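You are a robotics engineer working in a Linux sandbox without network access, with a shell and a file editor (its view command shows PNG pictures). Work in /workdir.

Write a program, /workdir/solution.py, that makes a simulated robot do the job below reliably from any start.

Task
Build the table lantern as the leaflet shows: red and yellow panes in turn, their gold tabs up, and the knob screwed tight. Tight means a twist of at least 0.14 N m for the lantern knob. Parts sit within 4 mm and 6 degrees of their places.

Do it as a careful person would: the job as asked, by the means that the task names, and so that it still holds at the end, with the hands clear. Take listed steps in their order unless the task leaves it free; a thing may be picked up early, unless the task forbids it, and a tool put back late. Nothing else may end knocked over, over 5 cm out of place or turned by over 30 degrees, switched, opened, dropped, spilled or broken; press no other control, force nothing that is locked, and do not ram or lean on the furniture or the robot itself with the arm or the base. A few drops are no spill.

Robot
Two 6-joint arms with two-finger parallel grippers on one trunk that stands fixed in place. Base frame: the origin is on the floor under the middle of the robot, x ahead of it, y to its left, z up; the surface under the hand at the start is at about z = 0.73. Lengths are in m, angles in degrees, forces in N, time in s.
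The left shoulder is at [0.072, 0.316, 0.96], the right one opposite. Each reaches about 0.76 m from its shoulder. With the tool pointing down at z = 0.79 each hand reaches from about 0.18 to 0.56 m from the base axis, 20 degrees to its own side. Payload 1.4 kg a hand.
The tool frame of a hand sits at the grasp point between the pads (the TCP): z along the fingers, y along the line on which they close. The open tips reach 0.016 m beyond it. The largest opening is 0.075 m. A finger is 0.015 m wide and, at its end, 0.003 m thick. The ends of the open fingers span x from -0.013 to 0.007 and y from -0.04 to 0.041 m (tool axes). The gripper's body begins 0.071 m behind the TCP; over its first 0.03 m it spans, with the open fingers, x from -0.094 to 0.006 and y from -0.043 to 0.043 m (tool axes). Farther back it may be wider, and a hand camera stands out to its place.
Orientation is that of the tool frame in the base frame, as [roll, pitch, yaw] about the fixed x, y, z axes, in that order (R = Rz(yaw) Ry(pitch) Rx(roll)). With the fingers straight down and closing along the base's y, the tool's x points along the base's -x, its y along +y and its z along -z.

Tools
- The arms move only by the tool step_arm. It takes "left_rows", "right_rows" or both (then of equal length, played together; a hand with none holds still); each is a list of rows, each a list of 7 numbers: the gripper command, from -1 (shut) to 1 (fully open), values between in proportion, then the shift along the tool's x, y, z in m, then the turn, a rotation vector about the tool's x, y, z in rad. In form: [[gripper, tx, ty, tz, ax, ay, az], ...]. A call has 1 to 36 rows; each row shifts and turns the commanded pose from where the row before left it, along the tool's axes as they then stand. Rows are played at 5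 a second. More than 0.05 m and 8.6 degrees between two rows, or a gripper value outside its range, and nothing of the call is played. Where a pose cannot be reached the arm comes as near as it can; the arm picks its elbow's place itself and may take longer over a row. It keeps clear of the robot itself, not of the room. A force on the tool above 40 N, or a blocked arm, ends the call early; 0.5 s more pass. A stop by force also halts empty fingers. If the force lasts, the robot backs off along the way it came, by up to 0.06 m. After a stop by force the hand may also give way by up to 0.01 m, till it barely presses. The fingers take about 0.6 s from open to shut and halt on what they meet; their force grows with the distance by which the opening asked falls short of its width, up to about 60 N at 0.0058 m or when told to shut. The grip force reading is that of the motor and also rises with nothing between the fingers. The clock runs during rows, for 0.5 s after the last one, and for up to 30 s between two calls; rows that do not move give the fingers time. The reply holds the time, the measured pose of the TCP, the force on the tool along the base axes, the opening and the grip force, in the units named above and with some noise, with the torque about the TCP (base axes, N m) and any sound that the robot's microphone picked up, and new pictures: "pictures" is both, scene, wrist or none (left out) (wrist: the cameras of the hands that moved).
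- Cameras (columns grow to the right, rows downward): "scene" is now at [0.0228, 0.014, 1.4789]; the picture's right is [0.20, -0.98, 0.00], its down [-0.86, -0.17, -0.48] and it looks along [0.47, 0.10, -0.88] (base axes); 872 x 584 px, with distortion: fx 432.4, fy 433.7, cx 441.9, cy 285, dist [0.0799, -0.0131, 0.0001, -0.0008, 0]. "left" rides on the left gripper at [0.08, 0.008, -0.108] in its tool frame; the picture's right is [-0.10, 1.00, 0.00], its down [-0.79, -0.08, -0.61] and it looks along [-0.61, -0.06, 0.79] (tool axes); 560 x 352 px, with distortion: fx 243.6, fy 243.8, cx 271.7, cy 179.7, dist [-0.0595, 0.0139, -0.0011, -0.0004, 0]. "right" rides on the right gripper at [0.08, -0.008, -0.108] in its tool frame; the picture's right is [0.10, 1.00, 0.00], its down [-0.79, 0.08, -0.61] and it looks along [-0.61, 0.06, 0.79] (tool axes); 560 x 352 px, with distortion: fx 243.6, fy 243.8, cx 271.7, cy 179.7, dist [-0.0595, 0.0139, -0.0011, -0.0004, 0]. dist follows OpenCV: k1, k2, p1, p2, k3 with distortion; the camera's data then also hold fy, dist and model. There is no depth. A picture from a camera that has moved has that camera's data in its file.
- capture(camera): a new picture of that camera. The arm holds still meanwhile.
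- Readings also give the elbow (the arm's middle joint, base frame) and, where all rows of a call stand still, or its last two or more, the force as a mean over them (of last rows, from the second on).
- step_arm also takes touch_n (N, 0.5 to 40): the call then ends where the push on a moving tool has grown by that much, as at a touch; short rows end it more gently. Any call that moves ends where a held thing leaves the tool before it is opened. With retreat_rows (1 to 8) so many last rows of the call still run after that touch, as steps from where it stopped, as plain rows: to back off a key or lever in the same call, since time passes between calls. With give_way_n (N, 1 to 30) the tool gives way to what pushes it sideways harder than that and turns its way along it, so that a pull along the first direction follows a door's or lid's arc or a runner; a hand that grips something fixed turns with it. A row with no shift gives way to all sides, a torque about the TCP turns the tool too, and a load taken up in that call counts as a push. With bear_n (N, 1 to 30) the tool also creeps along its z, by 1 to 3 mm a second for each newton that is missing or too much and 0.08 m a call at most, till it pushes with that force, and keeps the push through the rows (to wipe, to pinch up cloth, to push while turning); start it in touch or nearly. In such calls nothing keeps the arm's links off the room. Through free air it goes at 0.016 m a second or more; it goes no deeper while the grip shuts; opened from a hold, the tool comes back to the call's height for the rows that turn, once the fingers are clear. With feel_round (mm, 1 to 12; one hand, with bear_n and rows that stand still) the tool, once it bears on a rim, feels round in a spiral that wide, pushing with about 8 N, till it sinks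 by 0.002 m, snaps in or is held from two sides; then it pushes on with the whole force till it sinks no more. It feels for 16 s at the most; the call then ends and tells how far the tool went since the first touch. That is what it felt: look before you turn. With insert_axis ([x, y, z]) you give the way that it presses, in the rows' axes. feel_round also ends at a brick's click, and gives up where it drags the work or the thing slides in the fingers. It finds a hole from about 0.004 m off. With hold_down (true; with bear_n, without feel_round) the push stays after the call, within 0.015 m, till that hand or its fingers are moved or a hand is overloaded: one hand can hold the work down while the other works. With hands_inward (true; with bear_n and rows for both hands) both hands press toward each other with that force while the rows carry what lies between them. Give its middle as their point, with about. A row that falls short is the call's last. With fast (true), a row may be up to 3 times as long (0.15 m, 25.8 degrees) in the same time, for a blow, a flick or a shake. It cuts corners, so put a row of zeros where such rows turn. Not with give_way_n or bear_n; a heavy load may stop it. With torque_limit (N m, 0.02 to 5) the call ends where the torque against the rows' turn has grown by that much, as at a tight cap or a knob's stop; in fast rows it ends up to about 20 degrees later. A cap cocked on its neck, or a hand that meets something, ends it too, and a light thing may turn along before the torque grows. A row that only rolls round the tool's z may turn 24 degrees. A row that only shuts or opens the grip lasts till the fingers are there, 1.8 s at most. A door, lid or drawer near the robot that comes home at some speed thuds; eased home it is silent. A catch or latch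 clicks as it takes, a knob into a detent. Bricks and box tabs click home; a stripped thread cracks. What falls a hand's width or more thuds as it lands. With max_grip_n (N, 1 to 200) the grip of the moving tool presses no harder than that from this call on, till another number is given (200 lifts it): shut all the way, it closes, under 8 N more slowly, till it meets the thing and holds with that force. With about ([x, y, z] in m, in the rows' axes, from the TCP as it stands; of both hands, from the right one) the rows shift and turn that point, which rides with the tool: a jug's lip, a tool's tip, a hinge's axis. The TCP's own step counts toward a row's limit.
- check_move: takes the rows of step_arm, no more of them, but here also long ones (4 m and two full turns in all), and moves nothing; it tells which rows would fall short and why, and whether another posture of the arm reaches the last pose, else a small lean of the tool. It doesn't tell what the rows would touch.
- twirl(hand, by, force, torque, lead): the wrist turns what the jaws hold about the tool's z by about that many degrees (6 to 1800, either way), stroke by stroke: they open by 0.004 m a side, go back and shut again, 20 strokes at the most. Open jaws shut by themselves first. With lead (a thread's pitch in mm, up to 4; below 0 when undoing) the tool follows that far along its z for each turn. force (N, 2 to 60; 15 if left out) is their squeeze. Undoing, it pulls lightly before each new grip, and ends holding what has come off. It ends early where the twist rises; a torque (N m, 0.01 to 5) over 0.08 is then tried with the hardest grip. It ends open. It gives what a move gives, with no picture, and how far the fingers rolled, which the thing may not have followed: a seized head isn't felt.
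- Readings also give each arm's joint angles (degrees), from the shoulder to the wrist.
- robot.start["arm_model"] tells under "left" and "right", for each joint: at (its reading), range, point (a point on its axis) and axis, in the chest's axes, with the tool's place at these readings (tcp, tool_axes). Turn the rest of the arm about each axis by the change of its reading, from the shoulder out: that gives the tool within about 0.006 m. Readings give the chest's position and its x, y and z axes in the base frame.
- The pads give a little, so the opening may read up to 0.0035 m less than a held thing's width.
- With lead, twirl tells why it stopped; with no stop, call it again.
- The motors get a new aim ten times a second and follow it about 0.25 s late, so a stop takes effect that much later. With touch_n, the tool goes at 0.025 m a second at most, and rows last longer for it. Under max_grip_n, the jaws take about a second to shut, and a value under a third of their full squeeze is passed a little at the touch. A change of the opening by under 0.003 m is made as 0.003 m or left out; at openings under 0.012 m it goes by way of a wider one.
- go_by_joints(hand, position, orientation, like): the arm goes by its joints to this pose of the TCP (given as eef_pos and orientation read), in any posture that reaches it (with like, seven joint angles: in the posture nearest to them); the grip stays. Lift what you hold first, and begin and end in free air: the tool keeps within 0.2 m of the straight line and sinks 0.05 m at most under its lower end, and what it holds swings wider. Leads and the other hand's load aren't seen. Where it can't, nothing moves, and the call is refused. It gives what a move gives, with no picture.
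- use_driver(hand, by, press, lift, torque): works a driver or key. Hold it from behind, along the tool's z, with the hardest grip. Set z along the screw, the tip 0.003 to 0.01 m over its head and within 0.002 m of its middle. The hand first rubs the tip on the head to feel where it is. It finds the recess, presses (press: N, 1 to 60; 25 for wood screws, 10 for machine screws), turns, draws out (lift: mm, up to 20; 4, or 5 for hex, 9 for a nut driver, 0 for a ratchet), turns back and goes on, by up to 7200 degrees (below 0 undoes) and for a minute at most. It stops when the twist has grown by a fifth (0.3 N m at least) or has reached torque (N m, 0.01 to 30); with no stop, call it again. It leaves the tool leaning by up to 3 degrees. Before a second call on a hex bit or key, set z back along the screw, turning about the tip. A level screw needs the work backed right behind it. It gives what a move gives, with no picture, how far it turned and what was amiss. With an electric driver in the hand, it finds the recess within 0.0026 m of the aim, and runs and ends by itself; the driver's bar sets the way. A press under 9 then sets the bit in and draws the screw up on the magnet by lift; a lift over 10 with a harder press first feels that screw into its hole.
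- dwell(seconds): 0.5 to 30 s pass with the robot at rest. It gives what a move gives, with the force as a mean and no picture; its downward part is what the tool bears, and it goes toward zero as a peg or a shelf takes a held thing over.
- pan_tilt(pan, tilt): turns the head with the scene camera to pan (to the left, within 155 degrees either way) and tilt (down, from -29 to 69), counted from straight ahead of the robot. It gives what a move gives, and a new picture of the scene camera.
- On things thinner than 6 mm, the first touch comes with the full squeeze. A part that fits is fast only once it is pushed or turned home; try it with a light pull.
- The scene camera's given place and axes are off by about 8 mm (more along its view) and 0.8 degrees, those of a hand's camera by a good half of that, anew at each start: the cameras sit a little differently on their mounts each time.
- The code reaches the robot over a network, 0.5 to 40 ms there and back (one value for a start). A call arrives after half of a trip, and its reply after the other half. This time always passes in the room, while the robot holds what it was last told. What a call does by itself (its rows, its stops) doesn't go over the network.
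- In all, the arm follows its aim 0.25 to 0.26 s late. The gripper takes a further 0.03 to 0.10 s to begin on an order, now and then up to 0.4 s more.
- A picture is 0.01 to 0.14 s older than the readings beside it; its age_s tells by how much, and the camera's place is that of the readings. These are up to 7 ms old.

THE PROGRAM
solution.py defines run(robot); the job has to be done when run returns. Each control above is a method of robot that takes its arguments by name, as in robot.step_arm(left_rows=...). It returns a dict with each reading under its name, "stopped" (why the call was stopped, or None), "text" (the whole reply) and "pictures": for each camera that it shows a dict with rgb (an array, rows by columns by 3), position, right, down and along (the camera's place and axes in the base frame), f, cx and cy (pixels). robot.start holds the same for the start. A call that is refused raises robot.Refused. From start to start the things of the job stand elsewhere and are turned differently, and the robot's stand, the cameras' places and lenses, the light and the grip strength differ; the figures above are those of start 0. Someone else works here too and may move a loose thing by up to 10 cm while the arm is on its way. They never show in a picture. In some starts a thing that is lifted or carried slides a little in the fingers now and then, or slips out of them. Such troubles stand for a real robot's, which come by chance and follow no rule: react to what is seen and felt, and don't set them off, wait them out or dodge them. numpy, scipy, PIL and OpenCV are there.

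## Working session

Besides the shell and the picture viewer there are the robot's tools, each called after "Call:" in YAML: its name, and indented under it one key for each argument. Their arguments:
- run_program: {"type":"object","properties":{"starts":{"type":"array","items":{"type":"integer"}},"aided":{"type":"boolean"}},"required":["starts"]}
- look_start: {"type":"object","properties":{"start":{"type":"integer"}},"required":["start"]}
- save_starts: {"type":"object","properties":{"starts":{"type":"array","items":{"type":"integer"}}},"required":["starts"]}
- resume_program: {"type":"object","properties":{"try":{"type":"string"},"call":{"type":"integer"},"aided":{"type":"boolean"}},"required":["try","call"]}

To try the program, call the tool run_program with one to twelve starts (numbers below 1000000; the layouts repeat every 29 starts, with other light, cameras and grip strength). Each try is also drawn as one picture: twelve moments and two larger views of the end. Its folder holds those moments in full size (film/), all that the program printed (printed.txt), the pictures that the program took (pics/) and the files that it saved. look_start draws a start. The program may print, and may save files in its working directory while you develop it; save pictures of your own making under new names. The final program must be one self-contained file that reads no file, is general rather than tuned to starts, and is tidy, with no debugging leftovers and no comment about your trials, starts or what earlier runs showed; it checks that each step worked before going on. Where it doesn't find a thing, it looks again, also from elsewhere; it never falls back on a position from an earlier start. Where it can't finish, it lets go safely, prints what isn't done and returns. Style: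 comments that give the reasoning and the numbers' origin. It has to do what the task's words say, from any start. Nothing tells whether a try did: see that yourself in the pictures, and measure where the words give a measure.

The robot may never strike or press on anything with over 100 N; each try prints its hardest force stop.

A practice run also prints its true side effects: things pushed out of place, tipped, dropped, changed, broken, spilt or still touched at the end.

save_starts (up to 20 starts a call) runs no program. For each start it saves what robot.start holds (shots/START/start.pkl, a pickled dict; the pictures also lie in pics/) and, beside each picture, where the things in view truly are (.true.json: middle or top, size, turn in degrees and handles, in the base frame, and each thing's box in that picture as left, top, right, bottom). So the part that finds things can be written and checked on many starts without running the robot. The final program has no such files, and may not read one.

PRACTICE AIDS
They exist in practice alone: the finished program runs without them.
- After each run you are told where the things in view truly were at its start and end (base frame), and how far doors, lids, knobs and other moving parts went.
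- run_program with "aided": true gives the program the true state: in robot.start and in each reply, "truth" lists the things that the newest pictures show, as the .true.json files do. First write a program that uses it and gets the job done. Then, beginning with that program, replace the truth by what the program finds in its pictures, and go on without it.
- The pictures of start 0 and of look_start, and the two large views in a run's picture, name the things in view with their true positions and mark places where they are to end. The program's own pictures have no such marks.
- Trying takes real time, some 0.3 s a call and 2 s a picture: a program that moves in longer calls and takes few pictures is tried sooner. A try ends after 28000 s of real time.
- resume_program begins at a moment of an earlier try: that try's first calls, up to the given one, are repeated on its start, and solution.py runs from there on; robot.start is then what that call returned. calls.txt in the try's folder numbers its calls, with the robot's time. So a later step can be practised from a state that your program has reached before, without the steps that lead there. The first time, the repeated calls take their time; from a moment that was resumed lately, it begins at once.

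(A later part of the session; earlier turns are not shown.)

```bash
cd /workdir && cat src/d_view.py src/e_a_kin.py src/e_parts_how.py
```

```text
# ---------------------------------------------------------------- pictures

class View:
    """One picture, with its lens and the edge maps that shapes are matched against."""

    BINS = 8                # edge directions told apart in the coarse search

    def __init__(self, picture):
        self.rgb = picture['rgb'].astype(np.float32) / 255
        self.height, self.width = self.rgb.shape[:2]
        self.focal = np.array([picture['f'], picture.get('fy', picture['f'])])
        self.centre = np.array([picture['cx'], picture['cy']])
        self.dist = np.asarray(picture.get('dist', np.zeros(5)), float)
        axes = np.c_[picture['right'], picture['down'], picture['along']]
        self.read = pose(picture['position'], Rotation.from_matrix(axes).as_matrix())
        # Edges are located in the picture as it is, but their strength counts against the
        # brightness around them, so that dark wood in shadow weighs like a lit table.
        self.smooth = cv2.GaussianBlur(self.rgb, (0, 0), 0.6)
        self.level = np.sqrt(cv2.GaussianBlur(self.rgb.max(axis=2), (0, 0), 2.0) + 0.05)
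        self.maps = {}

    def project(self, points):
        """Pixels of points given in the camera's frame."""
        x, y = np.moveaxis(points[..., :2] / np.maximum(points[..., 2:], 0.01), -1, 0)
        k1, k2, p1, p2, k3 = self.dist
        r2 = np.minimum(x * x + y * y, 3.0)     # the lens formula holds only inside the picture
        radial = 1 + r2 * (k1 + r2 * (k2 + r2 * k3))
        u = x * radial + 2 * p1 * x * y + p2 * (r2 + 2 * x * x)
        v = y * radial + 2 * p2 * x * y + p1 * (r2 + 2 * y * y)
        return np.stack([u, v], axis=-1) * self.focal + self.centre

    def rays(self, pixels):
        """Lines of sight (z = 1) of pixels."""
        matrix = np.array([[self.focal[0], 0, self.centre[0]], [0, self.focal[1], self.centre[1]], [0, 0, 1]])
        flat = cv2.undistortPoints(np.asarray(pixels, float).reshape(-1, 1, 2), matrix, self.dist)[:, 0]
        return np.c_[flat, np.ones(len(flat))]

    def inside(self, pixels, margin=3):
        return ((pixels > margin) & (pixels < [self.width - 1 - margin, self.height - 1 - margin])).all(axis=-1)

    @staticmethod
    def sample(image, pixels):
        """Image values at a table (rows x columns x 2) of pixels."""
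        return cv2.remap(image, pixels.astype(np.float32), None, cv2.INTER_LINEAR, borderMode=cv2.BORDER_REPLICATE)

    def warm(self):
        """Where the picture is redder or yellower than the grey table around, as every part is."""
        red, _, blue = cv2.split(cv2.GaussianBlur(self.rgb, (0, 0), 1.2))
        warmth = (red - blue) / (red + blue + 0.05)
        return cv2.morphologyEx(warmth, cv2.MORPH_TOPHAT, np.ones((171, 171), np.uint8)) > 0.05

    def covered(self, hiders):
        """The pixels that known shapes take up, with a rim of two."""
        mask = np.zeros((self.height, self.width), np.uint8)
        for shape, T, _ in hiders:
            for corners in shape.solids:
                seen = apply(T, corners)
                if seen[:, 2].min() > 0.02:
                    cv2.fillConvexPoly(mask, cv2.convexHull(np.rint(self.project(seen)).astype(np.int32)), 1)
        mask[[0, -1]] = mask[:, [0, -1]] = 1
        return cv2.dilate(mask, np.ones((5, 5), np.uint8)) > 0

    def index(self, pixels):
        """Row and column of the nearest pixels inside the picture."""
        return (np.clip(pixels[..., 1] + 0.5, 0, self.height - 1).astype(int),
                np.clip(pixels[..., 0] + 0.5, 0, self.width - 1).astype(int))

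    def edge_map(self, reach):
        """For each direction, how well an edge runs within about `reach` pixels of each pixel."""
        if reach not in self.maps:
            gx, gy = (cv2.Sobel(self.smooth, cv2.CV_32F, *order, scale=1 / 8) for order in ((1, 0), (0, 1)))
            xx, xy, yy = ((a * b).sum(axis=2) / self.level ** 2 for a, b in ((gx, gx), (gx, gy), (gy, gy)))
            layers = []
            for angle in np.arange(self.BINS) * np.pi / self.BINS:
                c, s = np.cos(angle), np.sin(angle)
                across = np.maximum(c * c * xx + 2 * c * s * xy + s * s * yy, 0)
                layer = (across / (xx + yy + 1e-6)) ** 3 * across / (across + 0.08 ** 2)
                if reach > 1:
                    disc = cv2.getStructuringElement(cv2.MORPH_ELLIPSE, (reach | 1, reach | 1))
                    layer = cv2.dilate(layer.astype(np.float32), disc)
                layer = cv2.GaussianBlur(layer.astype(np.float32), (0, 0), 0.6 * reach)
                # Clutter has edges everywhere; taking off part of the local mean keeps it from attracting.
                layer -= 0.5 * cv2.GaussianBlur(layer, (0, 0), 2 * reach + 3)
                layer[[0, -1]] = layer[:, [0, -1]] = 0
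                layers.append(layer)
            self.maps[reach] = np.array(layers)
        return self.maps[reach]

    def edge_score(self, pixels, normals, reach):
        """Edge-map values at the pixels, for edges with these normals."""
        layer = np.rint(np.arctan2(normals[..., 1], normals[..., 0]) * self.BINS / np.pi).astype(int) % self.BINS
        return self.edge_map(reach)[(layer, *self.index(pixels))]

    def nearest_edges(self, pixels, normals, reach):
        """Along each normal: the distance to the likeliest edge, its weight (0: none) and its way to the light."""
        step = 0.5
        steps = np.arange(-reach - 1.5, reach + 1.51, step)
        along = normals[:, ::-1] * [1, -1]
        line = pixels[:, None] + steps[None, :, None] * normals[:, None]
        profile = sum(self.sample(self.smooth, line + t * along[:, None]) for t in (-1, 0, 1)) / 3
        change = profile[:, 2:] - profile[:, :-2]
        slope = np.linalg.norm(change, axis=2) / self.sample(self.level, pixels[:, None])
        before, middle, after = slope[:, :-2], slope[:, 1:-1], slope[:, 2:]
        steps = steps[2:-2]
        merit = middle * ((middle >= before) & (middle > after)) * np.exp(-0.5 * (steps / (0.6 * reach)) ** 2)
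        best = (np.arange(len(pixels)), merit.argmax(axis=1))
        bend = np.minimum(before[best] - 2 * middle[best] + after[best], -1e-9)
        distance = steps[best[1]] + step * np.clip(0.5 * (before[best] - after[best]) / bend, -0.5, 0.5)
        # Grain alone gives slopes up to about 0.02.
        weight = np.clip((middle[best] - 0.02) / 0.08, 0, 1) * (merit[best] > 0)
        return distance, weight, unit(change[:, 1:-1][best] + 1e-9).sum(axis=1) / np.sqrt(3)


def visible_edges(view, shape, T, hiders):
    """The edge points of a shape at T (camera frame) that show: points, tangents in its own frame.

    hiders lists (shape, pose in the camera frame, margin) of all else that may be in the way.
    """
    eye = inv(T)[:3, 3]
    points, tangents = shape.edges(eye)
    seen = apply(T, points)
    keep = (seen[:, 2] > 0.03) & view.inside(view.project(seen))
    points, tangents = points[keep], tangents[keep]
    for other, place, margin in [(shape, T, -0.3 * MM)] + hiders:
        back = inv(place)
        keep = ~other.hides(apply(back @ T, points), back[:3, 3], margin)
        points, tangents = points[keep], tangents[keep]
    return points, tangents


def edge_pixels(view, T, points, tangents):
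    """Pixels, picture normals and foreshortening (pixels per edge point) of edge points."""
    pixels = view.project(apply(T, points))
    along = view.project(apply(T, points + 0.1 * Shape.SPACING * tangents)) - pixels
    length = np.linalg.norm(along, axis=1) + 1e-9
    return pixels, along[:, ::-1] * [1, -1] / length[:, None], 10 * length


def scan(view, camera, shape, rests, places, hiders):
    """Tries a shape in each rest pose at each place; returns the best few distinct poses in the room.

    Only poses that lie on warm pixels which no known thing explains are scored by their edges.
    """
    random, back = np.random.default_rng(0), inv(camera)
    covered = view.covered(hiders)
    fresh = view.warm() & ~covered
    skin, outlines, found = random.choice(shape.skin, 24), {}, []
    for rest in rests:
        T, shifts = back @ rest, (places @ back[:3, :3].T).astype(np.float32)
        kept = np.arange(len(places))
        for count in (4, 24):
            where = view.index(view.project(apply(T, skin[:count]).astype(np.float32) + shifts[kept, None]))
            kept = kept[((fresh | covered)[where].mean(axis=1) > 0.7) & (fresh[where].mean(axis=1) > 0.2)]
        # Which edges show changes little within some 15 degrees of view.
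        eyes = (camera[:3, 3] - places[kept] - rest[:3, 3]) @ rest[:3, :3]
        views = np.rint(4 * unit(eyes))
        for key in np.unique(views, axis=0):
            same = (views == key).all(axis=1)
            if tuple(key) not in outlines:
                points, tangents = shape.edges(eyes[same][0])
                shown = random.permutation(len(points))[:600]
                shown = shown[~shape.hides(points[shown], eyes[same][0], -0.3 * MM)][:150]
                outlines[tuple(key)] = points[shown], points[shown] + MM * tangents[shown]
            pixels, ahead = (view.project(apply(T, points).astype(np.float32) + shifts[kept[same], None])
                             for points in outlines[tuple(key)])
            scores = view.edge_score(pixels, (ahead - pixels)[..., ::-1] * [1, -1], 3) * ~covered[view.index(pixels)]
            found += [(score, place, rest) for score, place in zip(scores.mean(axis=1), places[kept[same]])]
    best = []
    for _, place, rest in sorted(found, key=lambda entry: -entry[0])[:400]:
        T = pose(place) @ rest
        if len(best) < 8 and all(np.abs(apply(T, skin) - apply(other, skin)).max() > 12 * MM for other in best):
            best.append(T)
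    return best




# ---------------------------------------------------------------- kinematics

class Linkage:
    """One arm in closed form. Joints: swing, shoulder, elbow, wrist pitch, wrist yaw, roll.

    The three middle joints bend in one upright plane and are counted from straight up;
    the lengths and ranges are those of robot.start['arm_model'].
    """

    SHOULDER, UPPER, FORE, CRANK, WRIST = 0.02, 0.264, 0.245, 0.06, 0.074
    TCP = np.array([0.044, 0, 0.166])       # from the wrist's centre, in the tool's axes
    LOW = np.array([-140, -88, 14, -88, -88, -118]) * DEG       # the elbow is stretched at 14
    HIGH = np.array([140, 118, 175, 88, 88, 118]) * DEG

    def __init__(self, start, side):
        points = np.array(start['arm_model'][side]['point']) + start['chest position']
        self.base = np.array([*points[0, :2], points[1, 2]])

    def frames(self, q):
        """Tool pose, and a point on and the axis of each joint, for joint angles (... x 6)."""
        swing, shoulder, elbow, pitch, yaw, roll = np.moveaxis(q, -1, 0)
        out = np.stack([np.cos(swing), np.sin(swing), 0 * swing], axis=-1)
        across = np.cross(Z, out)

        def leaning(angle):
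            return np.sin(angle)[..., None] * out + np.cos(angle)[..., None] * Z

        bend = shoulder + elbow + pitch
        points = [self.base + 0 * out, self.base + self.SHOULDER * out]
        points.append(points[-1] + self.UPPER * leaning(shoulder))
        points.append(points[-1] + self.FORE * leaning(shoulder + elbow) + self.CRANK * leaning(shoulder + elbow - np.pi / 2))
        points += 2 * [points[-1] + self.WRIST * leaning(bend)]
        hinge = leaning(bend + np.pi / 2)
        z = np.cos(yaw)[..., None] * leaning(bend) - np.sin(yaw)[..., None] * across
        x = np.cos(roll)[..., None] * hinge + np.sin(roll)[..., None] * np.cross(z, hinge)
        T = np.zeros(q.shape[:-1] + (4, 4))
        T[..., :3, :3] = np.stack([x, np.cross(z, x), z], axis=-1)
        T[..., :3, 3] = points[-1] + T[..., :3, :3] @ self.TCP
        T[..., 3, 3] = 1
        return T, np.stack(points, axis=-2), np.stack([Z + 0 * out, across, across, across, hinge, z], axis=-2)

    def tool(self, q):
        return self.frames(q)[0]

    def joints(self, T):
        """Joint angles for tool poses (... x 4 x 4); out of reach, the elbow comes out below its range."""
        centre = T[..., :3, 3] - T[..., :3, :3] @ self.TCP - self.base
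        swing = np.arctan2(centre[..., 1], centre[..., 0])
        c, s = np.cos(swing)[..., None], np.sin(swing)[..., None]
        out, across = c * T[..., 0, :3] + s * T[..., 1, :3], c * T[..., 1, :3] - s * T[..., 0, :3]
        bend = np.arctan2(out[..., 2], T[..., 2, 2]) % (2 * np.pi)
        reach = np.hypot(centre[..., 0], centre[..., 1]) - self.SHOULDER - self.WRIST * np.sin(bend)
        rise = centre[..., 2] - self.WRIST * np.cos(bend)
        fore = np.hypot(self.FORE, self.CRANK)
        cosine = (reach ** 2 + rise ** 2 - self.UPPER ** 2 - fore ** 2) / (2 * self.UPPER * fore)
        knee = np.arccos(np.clip(cosine, -1, 1)) - np.maximum(cosine - 1, 0)
        shoulder = np.arctan2(reach, rise) - np.arctan2(fore * np.sin(knee), self.UPPER + fore * np.cos(knee))
        elbow = knee + np.arctan2(self.CRANK, self.FORE)
        return np.stack([swing, shoulder, elbow, bend - shoulder - elbow,
                         -np.arcsin(np.clip(across[..., 2], -1, 1)), np.arctan2(across[..., 0], across[..., 1])], axis=-1)

    def room(self, q):
        """The least angle left to the end of any joint's range; the elbow's stretch counts a third."""
        low = (q - self.LOW) * [1, 1, 1 / 3, 1, 1, 1]
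        return np.minimum(low, self.HIGH - q).min(axis=-1)


def grasp(place, facing, pitch):
    """Tool pose at a place: the fingers point down, then swing up by pitch toward the heading `facing`."""
    return pose(place, rot(facing * Z) @ rot((np.pi - pitch) * Y))


# ---------------------------------------------------------------- how each part is held and fitted

PAD = pose(mm(0, 0, 8))     # the middle of the pads' ends, where they touch first
AROUND = range(0, 360, 15)

# holds: tool poses in the part's frame; width and opening of the jaws in m; squeeze in N;
# tilt: the tool's lean from upright, in degrees, that serves best.
Grip = namedtuple('Grip', 'holds width opening squeeze tilt')

# entry: the part's height over its seat at the first touch; rest: the height at which it is let go;
# points: the places on it that must meet their counterparts, to within `tolerance`;
# play: how loosely it sits, in mm and degrees.
Joint = namedtuple('Joint', 'entry rest points tolerance play')

# period: the turn in degrees after which it looks the same (0: any); rests: how it can lie on the table;
# share: how much of its outline a picture must show; weight in N; rise: the lift that frees it;
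# grips and side_grips: for when it is upright and when it lies on its side.
Kind = namedtuple('Kind', 'shape period rests share weight rise grips side_grips joint',
                  defaults=(0.5, 0, 0, (), (), None))


def grasps(place, facings, pitches, at=EYE):
    """Tool poses, in a part's frame, that have the pads at a place; angles in degrees."""
    return np.array([at @ grasp(place, f * DEG, p * DEG) @ inv(PAD) for p in pitches for f in facings])


def side_grasps(place, facing=180):
    """Holds on a lying part from above, with the hand either way round, leaning toward the part's top."""
    pitches = np.arange(45, 91, 5)
    return np.vstack([grasps(place, [facing], pitches), grasps(place, [facing + 180], -pitches)])


def lying(height, middle, up=X):
    """A part on its side, with the axis `up` upward and its middle over the origin."""
    turn = np.array([Z, np.cross(up, Z), up])
    return pose(height * MM * Z, turn) @ pose(-middle * MM * Z)


TIP = np.zeros((1, 3))
KINDS = {
    'foot': Kind(foot_shape(), 60, [EYE], 0.5, 8.0, 25 * MM,
                 [Grip(grasps(mm(0, 0, 37), AROUND, (5, 15, 25, 35)), 49.4 * MM, 62 * MM, 60, 10)]),
    'roof': Kind(roof_shape(), 60, [EYE], 0.4, 2.5, 50 * MM,
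                 [Grip(grasps(mm(0, 0, 79), AROUND, range(5, 61, 5)), 30 * MM, 50 * MM, 60, 25)], (),
                 Joint(14 * MM, 0, np.c_[polygon(70 * MM), np.zeros(6)], 1.2 * MM, ([1, 1, .5], [.3, .3, 1.5]))),
    # The crown is held across the two rails of one side.
    'crown': Kind(crown_shape(), 60, [EYE], 0.5, 0.8, 50 * MM,
                  [Grip(np.vstack([grasps(mm(0, 0, 10.5), (0, 180), range(0, 41, 10), at) for at in SLOTS]),
                        22 * MM, 45 * MM, 60, 20)], (),
                  Joint(13 * MM, 0, np.array(SOCKETS)[:, :3, 3], 1.2 * MM, ([1, 1, .5], [.3, .3, .5]))),
    'rack': Kind(rack_shape(), 180, [EYE]),
    'stand': Kind(stand_shape(), 180, [EYE]),
    'leaflet': Kind(leaflet_shape(), 90, [EYE], 0.4),
    'post': Kind(post_shape(), 0, [lying(7.5, 70.5)], 0.4, 0.3, 40 * MM,
                 [Grip(grasps(mm(0, 0, 92), AROUND, range(15, 46, 5)), 16 * MM, 32 * MM, 60, 25)],
                 [Grip(side_grasps(mm(3.5, 0, 80)), 16 * MM, 36 * MM, 60, 20)],
                 Joint(13.5 * MM, 0, TIP, 0.7 * MM, ([.4, .4, .5], [.5, .5, 0]))),
    # A pane is held at its tab, by the faces or by the edges, and let go before the fingers meet the crown.
    'pane': Kind(pane_shape(), 360, [lying(2.5, 76.5, Y)], 0.5, 0.3, 35 * MM,
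                 [Grip(grasps(mm(0, 0, 147), (0, 180), range(-10, 51, 5)), 5 * MM, 22 * MM, 40, 20),
                  Grip(grasps(mm(0, 0, 147), (90, 270), range(20, 51, 5)), 60 * MM, 72 * MM, 20, 25)],
                 [Grip(side_grasps(mm(0, 7.5, 140), 270), 60 * MM, 75 * MM, 30, 20)],
                 Joint(140 * MM, 5 * MM, mm((-30, 0, 0), (30, 0, 0)), 0.7 * MM, ([.7, .5, .5], [.3, .3, .5]))),
    'candle': Kind(candle_shape(), 0, [EYE, lying(19, 35)], 0.5, 0.6, 50 * MM,
                   [Grip(grasps(mm(0, 0, 55), AROUND, range(5, 51, 5)), 38 * MM, 55 * MM, 20, 25)],
                   [Grip(side_grasps(mm(0, 0, 50)), 38 * MM, 58 * MM, 30, 20)],
                   Joint(12 * MM, 0, TIP, 0.6 * MM, ([.7, .7, .5], [.3, .3, 0]))),
    # The knob slides 7 mm onto the stud before the thread takes.
    'knob': Kind(knob_shape(), 0, [lying(14, 18), EYE], 0.5, 0.3, 40 * MM,
                 [Grip(grasps(mm(0, 0, 11.5), AROUND, range(20, 46, 5)), 28 * MM, 50 * MM, 30, 35)],
                 [Grip(side_grasps(mm(0, 0, 11)), 28 * MM, 50 * MM, 30, 20)],
                 Joint(7 * MM, 0, TIP, 0.4 * MM, ([.5, .5, 1], [1, 1, 0]))),
}


def on_table(T, shift, turn):
    """Covariance of a thing at T that may be shifted (mm) and turned (degrees) flat on the table."""
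    return doubt([shift, shift, 0.15], [0.05, 0.05, turn], inv(T) @ pose([*T[:2, 3], TABLE]))
```

```bash
cd /workdir && cat src/f_belief.py src/g_arm.py src/h_eyes.py
```

```text
# ---------------------------------------------------------------- what is known, and how well

FIXED = np.zeros((6, 6))


class Belief:
    """One Kalman filter over the errors of all things, cameras and arms.

    The readings are off by up to 6 degrees and the fits are about a millimetre wide, so every
    picture serves both to place the things in it and to calibrate the arm that took it.
    """

    SIZE = 220

    def __init__(self):
        self.cover = np.zeros((self.SIZE, self.SIZE))
        self.members = []

    def enrol(self, member, cover):
        start = self.members[-1].block.stop if self.members else 0
        member.block = slice(start, start + len(cover))
        self.members.append(member)
        self.loosen(member.block, cover)

    def save(self):
        return self.cover.copy(), [dict(vars(member)) for member in self.members]

    def restore(self, saved):
        self.cover = saved[0].copy()
        for member, values in zip(self.members, saved[1]):
            vars(member).update(values)

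    def loosen(self, block, cover):
        self.cover[block, block] += cover

    def recast(self, block, jacobian):
        """Makes a block's errors a linear function of all present errors."""
        self.cover[block] = jacobian @ self.cover
        self.cover[:, block] = self.cover @ jacobian.T

    def learn(self, jacobian, surprise, noise):
        shared = self.cover @ jacobian.T
        gain = np.linalg.solve(jacobian @ shared + noise, shared.T).T
        self.cover -= gain @ shared.T
        self.cover = (self.cover + self.cover.T) / 2
        for member in self.members:
            member.correct(gain[member.block] @ surprise)


class Thing:
    """A part, a holder or a camera, posed in its parent: the room (None), another thing or an arm."""

    def __init__(self, belief, name, shape=None, parent=None, T=EYE, cover=FIXED):
        self.belief, self.name, self.shape, self.parent, self.T = belief, name, shape, parent, T
        self.slip = FIXED       # how it may be found shifted without warning
        self.lost = False
        belief.enrol(self, cover)

    def put(self, parent, T, cover, slip=FIXED):
        """Gives it a new pose that owes nothing to the old one."""
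        self.parent, self.T, self.slip, self.lost = parent, T, slip, False
        self.belief.recast(self.block, np.zeros((6, Belief.SIZE)))
        self.belief.loosen(self.block, cover)

    def pass_to(self, parent, cover, slip):
        """Gives it a new parent where it stands; cover is what the change may do to its pose."""
        T = self.world()
        self.belief.recast(self.block, adjoint(inv(T)) @ (self.jacobian() - parent.jacobian()))
        self.belief.loosen(self.block, cover)
        self.parent, self.T, self.slip = parent, inv(parent.world()) @ T, slip

    def world(self):
        return self.parent.world() @ self.T if self.parent else self.T

    def jacobian(self):
        """Its motion in the room's axes for each error in the filter."""
        J = self.parent.jacobian() if self.parent else np.zeros((6, Belief.SIZE))
        J[:, self.block] = adjoint(self.world())
        return J

    def correct(self, step):
        self.T = nudge(self.T, step)


def edge_slopes(view, T, points, normals):
    """How far each edge point moves across its edge, in pixels, for each small step of the pose."""
    seen = apply(T, points)
    pixels = view.project(seen)
    slope = np.stack([((view.project(seen + 1e-5 * axis) - pixels) * normals).sum(axis=1) for axis in T[:3, :3].T], axis=1) / 1e-5
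    return np.c_[slope, np.cross(points, slope)]


class Fit:
    """The pose of a shape in a picture, found near a forecast T whose covariance is `cover`."""

    def __init__(self, view, shape, T, cover, hiders):
        self.view, self.forecast = view, T
        self.cover = cover + doubt(0.05, 0.02)
        self.step, self.information = np.zeros(6), np.zeros((6, 6))
        self.share = self.length = 0.0
        points, tangents = visible_edges(view, shape, T, hiders)
        if len(points) < 15:
            return
        _, normals, lengths = edge_pixels(view, T, points, tangents)
        slopes = edge_slopes(view, T, points, normals)
        blur = np.percentile(np.sqrt(((slopes @ self.cover) * slopes).sum(axis=1)), 90)
        if blur > 1.2:
            self.search(points, normals, lengths, blur)
            points, tangents = visible_edges(view, shape, self.pose(), hiders)
        if len(points) >= 15:
            self.refine(points, tangents)

    def pose(self):
        return nudge(self.forecast, self.step)

    def search(self, points, normals, lengths, blur):
        """Breeds random poses toward the best overlap with ever sharper edge maps."""
        random = np.random.default_rng(0)
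        chosen = np.argsort(random.random(len(points)) / np.minimum(lengths, 2.5))[:240]
        points, normals = points[chosen], normals[chosen]
        root = np.linalg.cholesky(self.cover)
        draws = random.normal(size=(int(min(400 * blur, 5000)), 6))
        draws[0] = 0
        for reach, kept in [(9, 100), (9, 60), (5, 40), (5, 30), (3, 30), (3, 20), (1, 20), (1, 10)]:
            if reach > 1.5 * blur + 1.5:
                continue
            steps = draws @ root.T
            turned = points @ Rotation.from_rotvec(steps[:, 3:]).as_matrix().transpose(0, 2, 1)
            pixels = self.view.project(apply(self.forecast, turned + steps[:, None, :3]).astype(np.float32))
            score = self.view.edge_score(pixels, normals[None], reach).mean(axis=1) - 0.003 * (draws ** 2).sum(axis=1)
            best = draws[np.argsort(-score)[:kept]]
            a, b, c = best[random.integers(kept, size=(3, 500))]
            draws = np.vstack([best, a + 0.6 * (b - c)])
        self.step = root @ draws[0]

    def refine(self, points, tangents):
        """Draws each edge point to the nearest edge in the picture, by robust least squares.

        Blur and gloss shift all edges toward the dark by up to half a pixel. That shift is fitted
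        too, for on a slender part it would pass for several millimetres of distance.
        """
        prior, bias = np.linalg.inv(self.cover), 0.0
        for reach in (3, 2.5, 2, 2, 1.5, 1.5):
            T = self.pose()
            pixels, normals, lengths = edge_pixels(self.view, T, points, tangents)
            distance, strength, lighter = self.view.nearest_edges(pixels, normals, reach)
            slopes = edge_slopes(self.view, T, points, normals)
            lengths = np.minimum(lengths, 2.5)
            # Neighbouring points err alike, so each 2.5 pixels of edge count with an error of 1 pixel.
            miss = distance - bias * lighter
            weight = strength * lengths / 2.5 / (1 + (4 * miss / reach) ** 2)
            to_bias = weight * lighter / (weight @ lighter ** 2 + 1 / 0.4 ** 2)
            weighted = slopes.T * weight - np.outer(slopes.T @ (weight * lighter), to_bias)
            self.information = weighted @ slopes
            change = np.linalg.solve(self.information + prior, weighted @ distance - prior @ self.step)
            self.step, bias = self.step + change, to_bias @ (distance - slopes @ change)
        self.bias = bias
        self.seen = points[strength > 0.2]
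        self.length = lengths.sum()
        self.share = lengths[(np.abs(miss) < 0.7) & (strength > 0.2)].sum() / self.length

    def reading(self):
        """What the picture alone says: the step from the forecast, and its covariance."""
        faint = 1e-4 * np.linalg.inv(self.cover)
        noise = np.linalg.inv(self.information + faint)
        step = self.step + noise @ np.linalg.solve(self.cover, self.step)
        # Shading and small errors of the shapes leave an outline off by 0.3 mm and 0.3 pixels, however
        # long it is. That tells most on the distance and the tilt, which are judged by its size.
        middle = self.seen.mean(axis=0)
        sight = middle - inv(self.pose())[:3, 3]
        size = np.linalg.norm(np.cross(self.seen - middle, unit(sight)), axis=1).mean()
        error = np.hypot(0.3 * MM, 0.3 * np.linalg.norm(sight) / self.view.focal[0])
        depth = np.r_[sight * error / size, 0, 0, 0]
        return step, noise + np.outer(depth, depth) + doubt(0.3, 0.6 * error / size / DEG, pose(middle))


# ---------------------------------------------------------------- the arms

def read_pose(reply, side):
    turn = Rotation.from_euler('xyz', reply[side + '_orientation'], degrees=True)
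    return pose(reply[side + '_eef_pos'], turn.as_matrix())


class Arm:
    """An arm as it truly stands, given its readings and the errors learnt so far."""

    # Errors of the six joints, in degrees: prior mean and spread, from fits of pictures to readings.
    # The rows multiply: 1, the gravity torque (N m), its sign, the last direction of travel, and 1
    # again for a rest that holds only while the posture changes little.
    ERRORS = np.array([[0, 0, 0, 1.5, 0, 0], [0, .047, .02, .35, .6, 0], [0, 0, 0, .1, .1, 0],
                       [-.15, -.045, 0, -.03, -.06, -.07], [0, 0, 0, 0, 0, 0]]) * DEG
    SPREADS = np.array([[.7, .7, .7, 2.2, 2.2, 2.2], [0, .03, .04, .2, .4, 0], [0, 0, 0, .1, .1, .05],
                        [.05, .04, .03, .04, .05, .06], [.08, .08, .08, .12, .15, .15]]) * DEG
    MASSES = [0, 1.3, 0.9, 0.45, 0.4, 0.7]      # kg, carried beyond each joint
    STIFFNESS = np.array([80, 80, 80, 14, 10, 10])      # N m / rad, from pressing on the table
    LINKS = [link_shape(264, 38, 38), link_shape(252, 35, 70), link_shape(74, 35, 70)]
    WRIST = wrist_shape()

    def __init__(self, belief, start, side):
        self.belief, self.side = belief, side
        self.linkage = Linkage(start, side)
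        self.base = Thing(belief, 'base', T=pose(self.linkage.base + mm(5, 0, 0), -0.6 * DEG * Y), cover=doubt([6, 4, 4], [.4, .6, .3]))
        self.errors = self.ERRORS.copy()
        belief.enrol(self, np.diag(self.SPREADS.ravel() ** 2))
        self.command = read_pose(start, side)
        self.q = self.linkage.joints(self.command)
        self.gap, self.grip, self.force = start[side + '_finger_gap'], 1.0, np.zeros(3)
        self.travel, self.weight = np.zeros(6), 0.0
        # How far the command has to lead a joint that moves backward or forward; refined in use.
        self.lead = np.array([[-.3, -.6, -.75, -.4, -.45, -.4], [.3, .6, .3, .4, .45, .4]]) * DEG
        self.mount = inv(self.command) @ View(start['pictures'][side]).read
        self.camera = Thing(belief, side, parent=self, T=self.mount, cover=doubt([3, 2.5, 4.5], 0.35))

    def factors(self, q, travel):
        T, points, axes = self.linkage.frames(q)
        ends = np.concatenate([points[..., 1:, :], T[..., None, :3, 3]], axis=-2)
        moments = (points + ends) / 2 * np.c_[self.MASSES]
        beyond = np.cumsum(moments[..., ::-1, :], axis=-2)[..., ::-1, :] - points * np.c_[np.cumsum(self.MASSES[::-1])[::-1]]
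        torque = (np.cross(beyond, -9.81 * Z) * axes).sum(axis=-1)
        return np.stack(np.broadcast_arrays(1.0, torque, np.tanh(torque / 0.05), travel, 1.0), axis=-2)

    def bent(self, q, travel=None):
        """True joint angles for read ones."""
        return q + (self.factors(q, self.travel if travel is None else travel) * self.errors).sum(axis=-2)

    def sag(self, q):
        """The joints' give under each newton that hangs from the tool, with the sign that makes up for it."""
        T, points, axes = self.linkage.frames(q)
        return np.cross(axes, T[:3, 3] - points)[:, 2] / self.STIFFNESS

    def shift(self):
        return self.base.T @ pose(-self.linkage.base)

    def world(self, q=None):
        return self.shift() @ self.linkage.tool(self.bent(self.q if q is None else q))

    def joints_for(self, T, travel=None):
        """The readings at which the tool is truly at T (... x 4 x 4)."""
        q = true = self.linkage.joints(inv(self.shift()) @ T)
        for _ in range(2):
            q = q + true - self.bent(q, travel)
        return q

    def jacobian(self):
        _, points, axes = self.linkage.frames(self.bent(self.q))
        twists = adjoint(self.shift()) @ np.c_[np.cross(points, axes), axes].T
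        J = self.base.jacobian()
        J[:, self.block] = np.hstack([twists * factor for factor in self.factors(self.q, self.travel)])
        return J

    def correct(self, step):
        self.errors = self.errors + step.reshape(self.errors.shape)

    def moved(self, path):
        """Takes note of joint readings passed on the way, the last being the present one."""
        change = np.linalg.norm(path[-1] - self.q)
        for q in path:
            self.travel = np.clip(self.travel + (q - self.q) / (0.25 * DEG), -1, 1)
            self.q = q
        kept, rest = np.exp(-change / (40 * DEG)), slice(self.block.stop - 6, self.block.stop)
        self.errors[-1] *= kept
        self.belief.cover[rest] *= kept
        self.belief.cover[:, rest] *= kept
        self.belief.loosen(rest, np.diag(self.SPREADS[-1] ** 2) * (1 - kept ** 2))

    def bodies(self, q=None, gap=None):
        """(shape, pose in the room) of the jaws, the wrist and the three links."""
        T, points, axes = self.linkage.frames(self.bent(self.q if q is None else q))
        places = [T, T]
        for a, b in zip(points[1:4], points[2:5]):
            places.append(pose(a, np.c_[np.cross(axes[1], unit(b - a)), axes[1], unit(b - a)]))
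        shapes = [jaw_shape(round((self.gap if gap is None else gap) / MM)), self.WRIST] + self.LINKS
        return [(shape, self.shift() @ place) for shape, place in zip(shapes, places)]


# ---------------------------------------------------------------- looking

class Trouble(Exception):
    """A step did not go as planned; the caller looks again and retries or gives up."""


class Part(Thing):
    """A thing on the table. It counts as lost until a picture has shown it."""

    def __init__(self, belief, name):
        self.kind = KINDS[name]
        super().__init__(belief, name, self.kind.shape)
        self.lost, self.fitted = True, False
        self.haunts = []        # (parent, pose) of seats that it may have dropped into
        self.tints = []

    def rests(self):
        """Its ways to lie on the table, turned in steps of some 6 mm at its ends, nearest to how it lay."""
        poses = []
        for rest in self.kind.rests:
            upright = tilt_of(rest) < 1 * DEG
            period = self.kind.period * DEG if upright else 2 * np.pi
            radius = np.linalg.norm(apply(rest, self.shape.corners)[:, :2], axis=1).max()
            count = int(period * np.clip(radius, 0.025, 0.14) / (8 * MM)) + 1
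            poses += [pose(turn=(upright * yaw_of(self.world()) + period * ((k + 0.5) / count - 0.5)) * Z) @ rest
                      for k in range(count)]
        return poses

    def lay(self, T, shift, turn):
        """Notes that it lies on the table at T, give or take so many mm and degrees."""
        spins_freely = self.kind.period == 0 and tilt_of(T) < 45 * DEG
        slip = on_table(T, 4, 0 if spins_freely else 10 if self.name == 'knob' else 3)
        self.put(None, T, on_table(T, shift, 0 if spins_freely else turn), slip)
        self.fitted = False

    def seat(self, parent, T):
        """Notes that it sits in a seat of the parent. A part that hangs on a rim shows as a slip."""
        shift, turn = self.kind.joint.play
        self.put(parent, T, doubt(np.array(shift), np.array(turn)), doubt([2, 2, 5], [2.5, 2.5, 2 * (self.kind.period > 0)]))


class Eyes:
    """What stands where, as the three cameras tell it."""

    TRUNK = trunk_shape()
    ENOUGH = 50             # pixels of outline; less could be matched by chance

    def __init__(self, robot):
        self.robot = robot
        self.belief = Belief()
        self.arms = self.left, self.right = [Arm(self.belief, robot.start, side) for side in ('left', 'right')]
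        self.head = Thing(self.belief, 'scene')
        self.table = Thing(self.belief, 'table', table_shape())
        self.table.lost = True
        # The large things come first: once found, they explain the pixels in which small ones might be fancied.
        names = ['foot', 'roof', 'crown', 'rack', 'stand', 'leaflet'] + 6 * ['pane'] + 6 * ['post'] + ['candle', 'knob']
        self.things = [Part(self.belief, name) for name in names]
        self.foot, self.roof, self.crown, self.rack, self.stand, self.leaflet = self.things[:6]
        self.panes, self.posts = self.things[6:12], self.things[12:18]
        self.candle, self.knob = self.things[18:]
        for part, holder, seat in zip(self.panes + self.posts, 6 * [self.rack] + 6 * [self.stand], BAYS + COLLARS):
            part.seat(holder, seat)

    def other(self, arm):
        return self.arms[arm is self.left]

    def held(self, arm):
        return next((thing for thing in self.things if thing.parent is arm), None)

    def known(self):
        """The things whose places are known."""
        return [thing for thing in self.things if not thing.lost and not getattr(thing.parent, 'lost', False)]

    def family(self, thing):
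        """A thing and all that sits on it."""
        return [thing] + [each for child in self.things if child.parent is thing for each in self.family(child)]

    def hiders(self, camera, skip):
        """All that may stand between a camera and the things in `skip`, in the camera's frame."""
        back = inv(camera.world())
        hiders = [(thing.shape, back @ thing.world(), 0) for thing in self.known() if thing not in skip]
        for arm in self.arms:
            own = camera.parent is arm
            hiders += [(shape, back @ T, 0.7 * MM if own else 4 * MM) for shape, T in arm.bodies()[:1 if own else None]]
        return hiders + [(self.TRUNK, back, 0)] * (camera is self.head)

    def forecast(self, camera, thing):
        """A thing's pose in a camera's frame, and how that pose depends on the filter's errors."""
        T = thing.world()
        return inv(camera.world()) @ T, adjoint(inv(T)) @ (thing.jacobian() - camera.jacobian())

    @staticmethod
    def joined(things):
        """The things as one shape, in the frame of the first."""
        return Group([(thing.shape, inv(things[0].world()) @ thing.world()) for thing in things])

    def match(self, view, camera, things, share, noise=FIXED):
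        """Fits things as one in a picture, and learns from it if that share of their outline shows."""
        T, jacobian = self.forecast(camera, things[0])
        fit = Fit(view, self.joined(things), T, jacobian @ self.belief.cover @ jacobian.T, self.hiders(camera, things))
        if fit.length >= self.ENOUGH and fit.share >= share:
            step, own_noise = fit.reading()
            self.belief.learn(jacobian, step, own_noise + noise)
        return fit

    def locate(self, views, thing):
        """Matches a thing in (camera, picture) pairs. Returns the share of its outline that shows; None: out of sight."""
        def attempt():
            fits = [self.match(view, camera, [thing], thing.kind.share) for camera, view in views]
            fits = [fit for fit in fits if fit.length >= self.ENOUGH]
            return np.average([fit.share for fit in fits], weights=[fit.length for fit in fits]) if fits else None

        before = self.belief.save()
        share = attempt()
        if share is not None and share < 0.8:
            # It may have slipped. A looser fit always gains a little, so it must gain clearly, over all pictures.
            after = self.belief.save()
            self.belief.restore(before)
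            self.belief.loosen(thing.block, thing.slip)
            looser = attempt()
            if looser is not None and looser > max(share + 0.07, thing.kind.share + 0.03):
                return looser
            self.belief.restore(after)
        return share

    def picture(self, camera):
        view = View(self.robot.capture(camera=camera.name)['pictures'][camera.name])
        arm = camera.parent
        if arm:
            arm.moved([arm.linkage.joints(view.read @ inv(arm.mount))])
            self.orient(view, camera)
        return view

    def orient(self, view, camera):
        """A hand camera that may be far off is first set right by all things at once, which cannot be mistaken."""
        things = [thing for thing in self.known() if thing.parent not in self.arms]
        if things and (camera.jacobian() @ self.belief.cover @ camera.jacobian().T)[3:, 3:].trace() > (1.2 * DEG) ** 2:
            self.match(view, camera, things, 0.3, doubt(2.5, 0.5))

    def look(self, cameras, things):
        """Takes pictures and matches the things in them, in this order. True: found; False: not there; None: not in view."""
        views = [(camera, self.picture(camera)) for camera in cameras]
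        shares = {thing: self.locate(views, thing) for thing in things if thing in self.known()}
        return {thing: None if share is None else bool(share >= thing.kind.share) for thing, share in shares.items()}

    def see_fingers(self, arm, view):
        """The fingers' outline in the hand's picture tells where the camera sits on its mount."""
        jacobian = np.zeros((6, Belief.SIZE))
        jacobian[:, arm.camera.block] = -adjoint(arm.camera.T)
        fit = Fit(view, jaw_shape(round(arm.gap / MM)), inv(arm.camera.T), jacobian @ self.belief.cover @ jacobian.T, [])
        if fit.share > 0.45:
            self.belief.learn(jacobian, *fit.reading())

    def turn_head(self, pan, tilt):
        view = View(self.robot.pan_tilt(pan=pan, tilt=tilt)['pictures']['scene'])
        self.head.put(None, view.read, doubt([5, 5, 12], 0.7))
        return view

    # ------------------------------------------------------------ finding things anew

    def find_table(self, view):
        """The table stands square before the robot, within a hand's breadth; its edges also calibrate the head."""
        if self.table.lost:
            self.table.put(None, pose([0.55, 0, TABLE]), doubt([80, 80, 0.1], [0.02, 0.02, 2]))
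            self.table.lost = self.match(view, self.head, [self.table], 0.35, doubt(1.5, 0.2)).share < 0.35

    def grid(self, step, margin):
        """Places on the table, at least `margin` from its edges."""
        x, y = (np.arange(margin - size / 2, size / 2 - margin, step) for size in TABLE_SIZE)
        return apply(self.table.world(), np.stack(np.broadcast_arrays(x[:, None], y, 0), axis=-1).reshape(-1, 3))

    def find(self, view, camera, thing):
        """Seeks a thing, with all that sits on it, in the seats it has been near and all over the table."""
        family, before, options = self.family(thing), self.belief.save(), []
        rests = thing.rests()
        poses = scan(view, camera.world(), self.joined(family), rests, self.grid(7 * MM, 0), self.hiders(camera, family))
        others = np.vstack([np.zeros((1, 3))] + [apply(each.world(), each.shape.skin) for each in self.known() if each not in family])
        for parent, T in thing.haunts + [(None, T) for T in poses]:
            if parent:
                thing.seat(parent, T)
                self.belief.loosen(thing.block, thing.slip)
            else:
                thing.lay(T, 5, 10 if thing.name == 'knob' else 4)
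            fit = self.match(view, camera, family, thing.kind.share)
            apart = parent or thing.shape.distance(apply(inv(thing.world()), others)).min() > -5 * MM
            if fit.length >= self.ENOUGH and fit.share >= thing.kind.share and apart:
                options.append((fit.share * fit.length ** 0.3, self.belief.save()))
            self.belief.restore(before)
        if options:
            self.belief.restore(max(options, key=lambda option: option[0])[1])
        return bool(options)

    def survey(self, view, camera):
        """Checks every thing in a picture, and seeks those that are lost or not where they were."""
        for thing in self.things:
            if thing.parent in self.arms or getattr(thing.parent, 'lost', False):
                continue
            share = 0 if thing.lost else self.locate([(camera, view)], thing)
            if share is not None and share < thing.kind.share:
                self.find(view, camera, thing)
```

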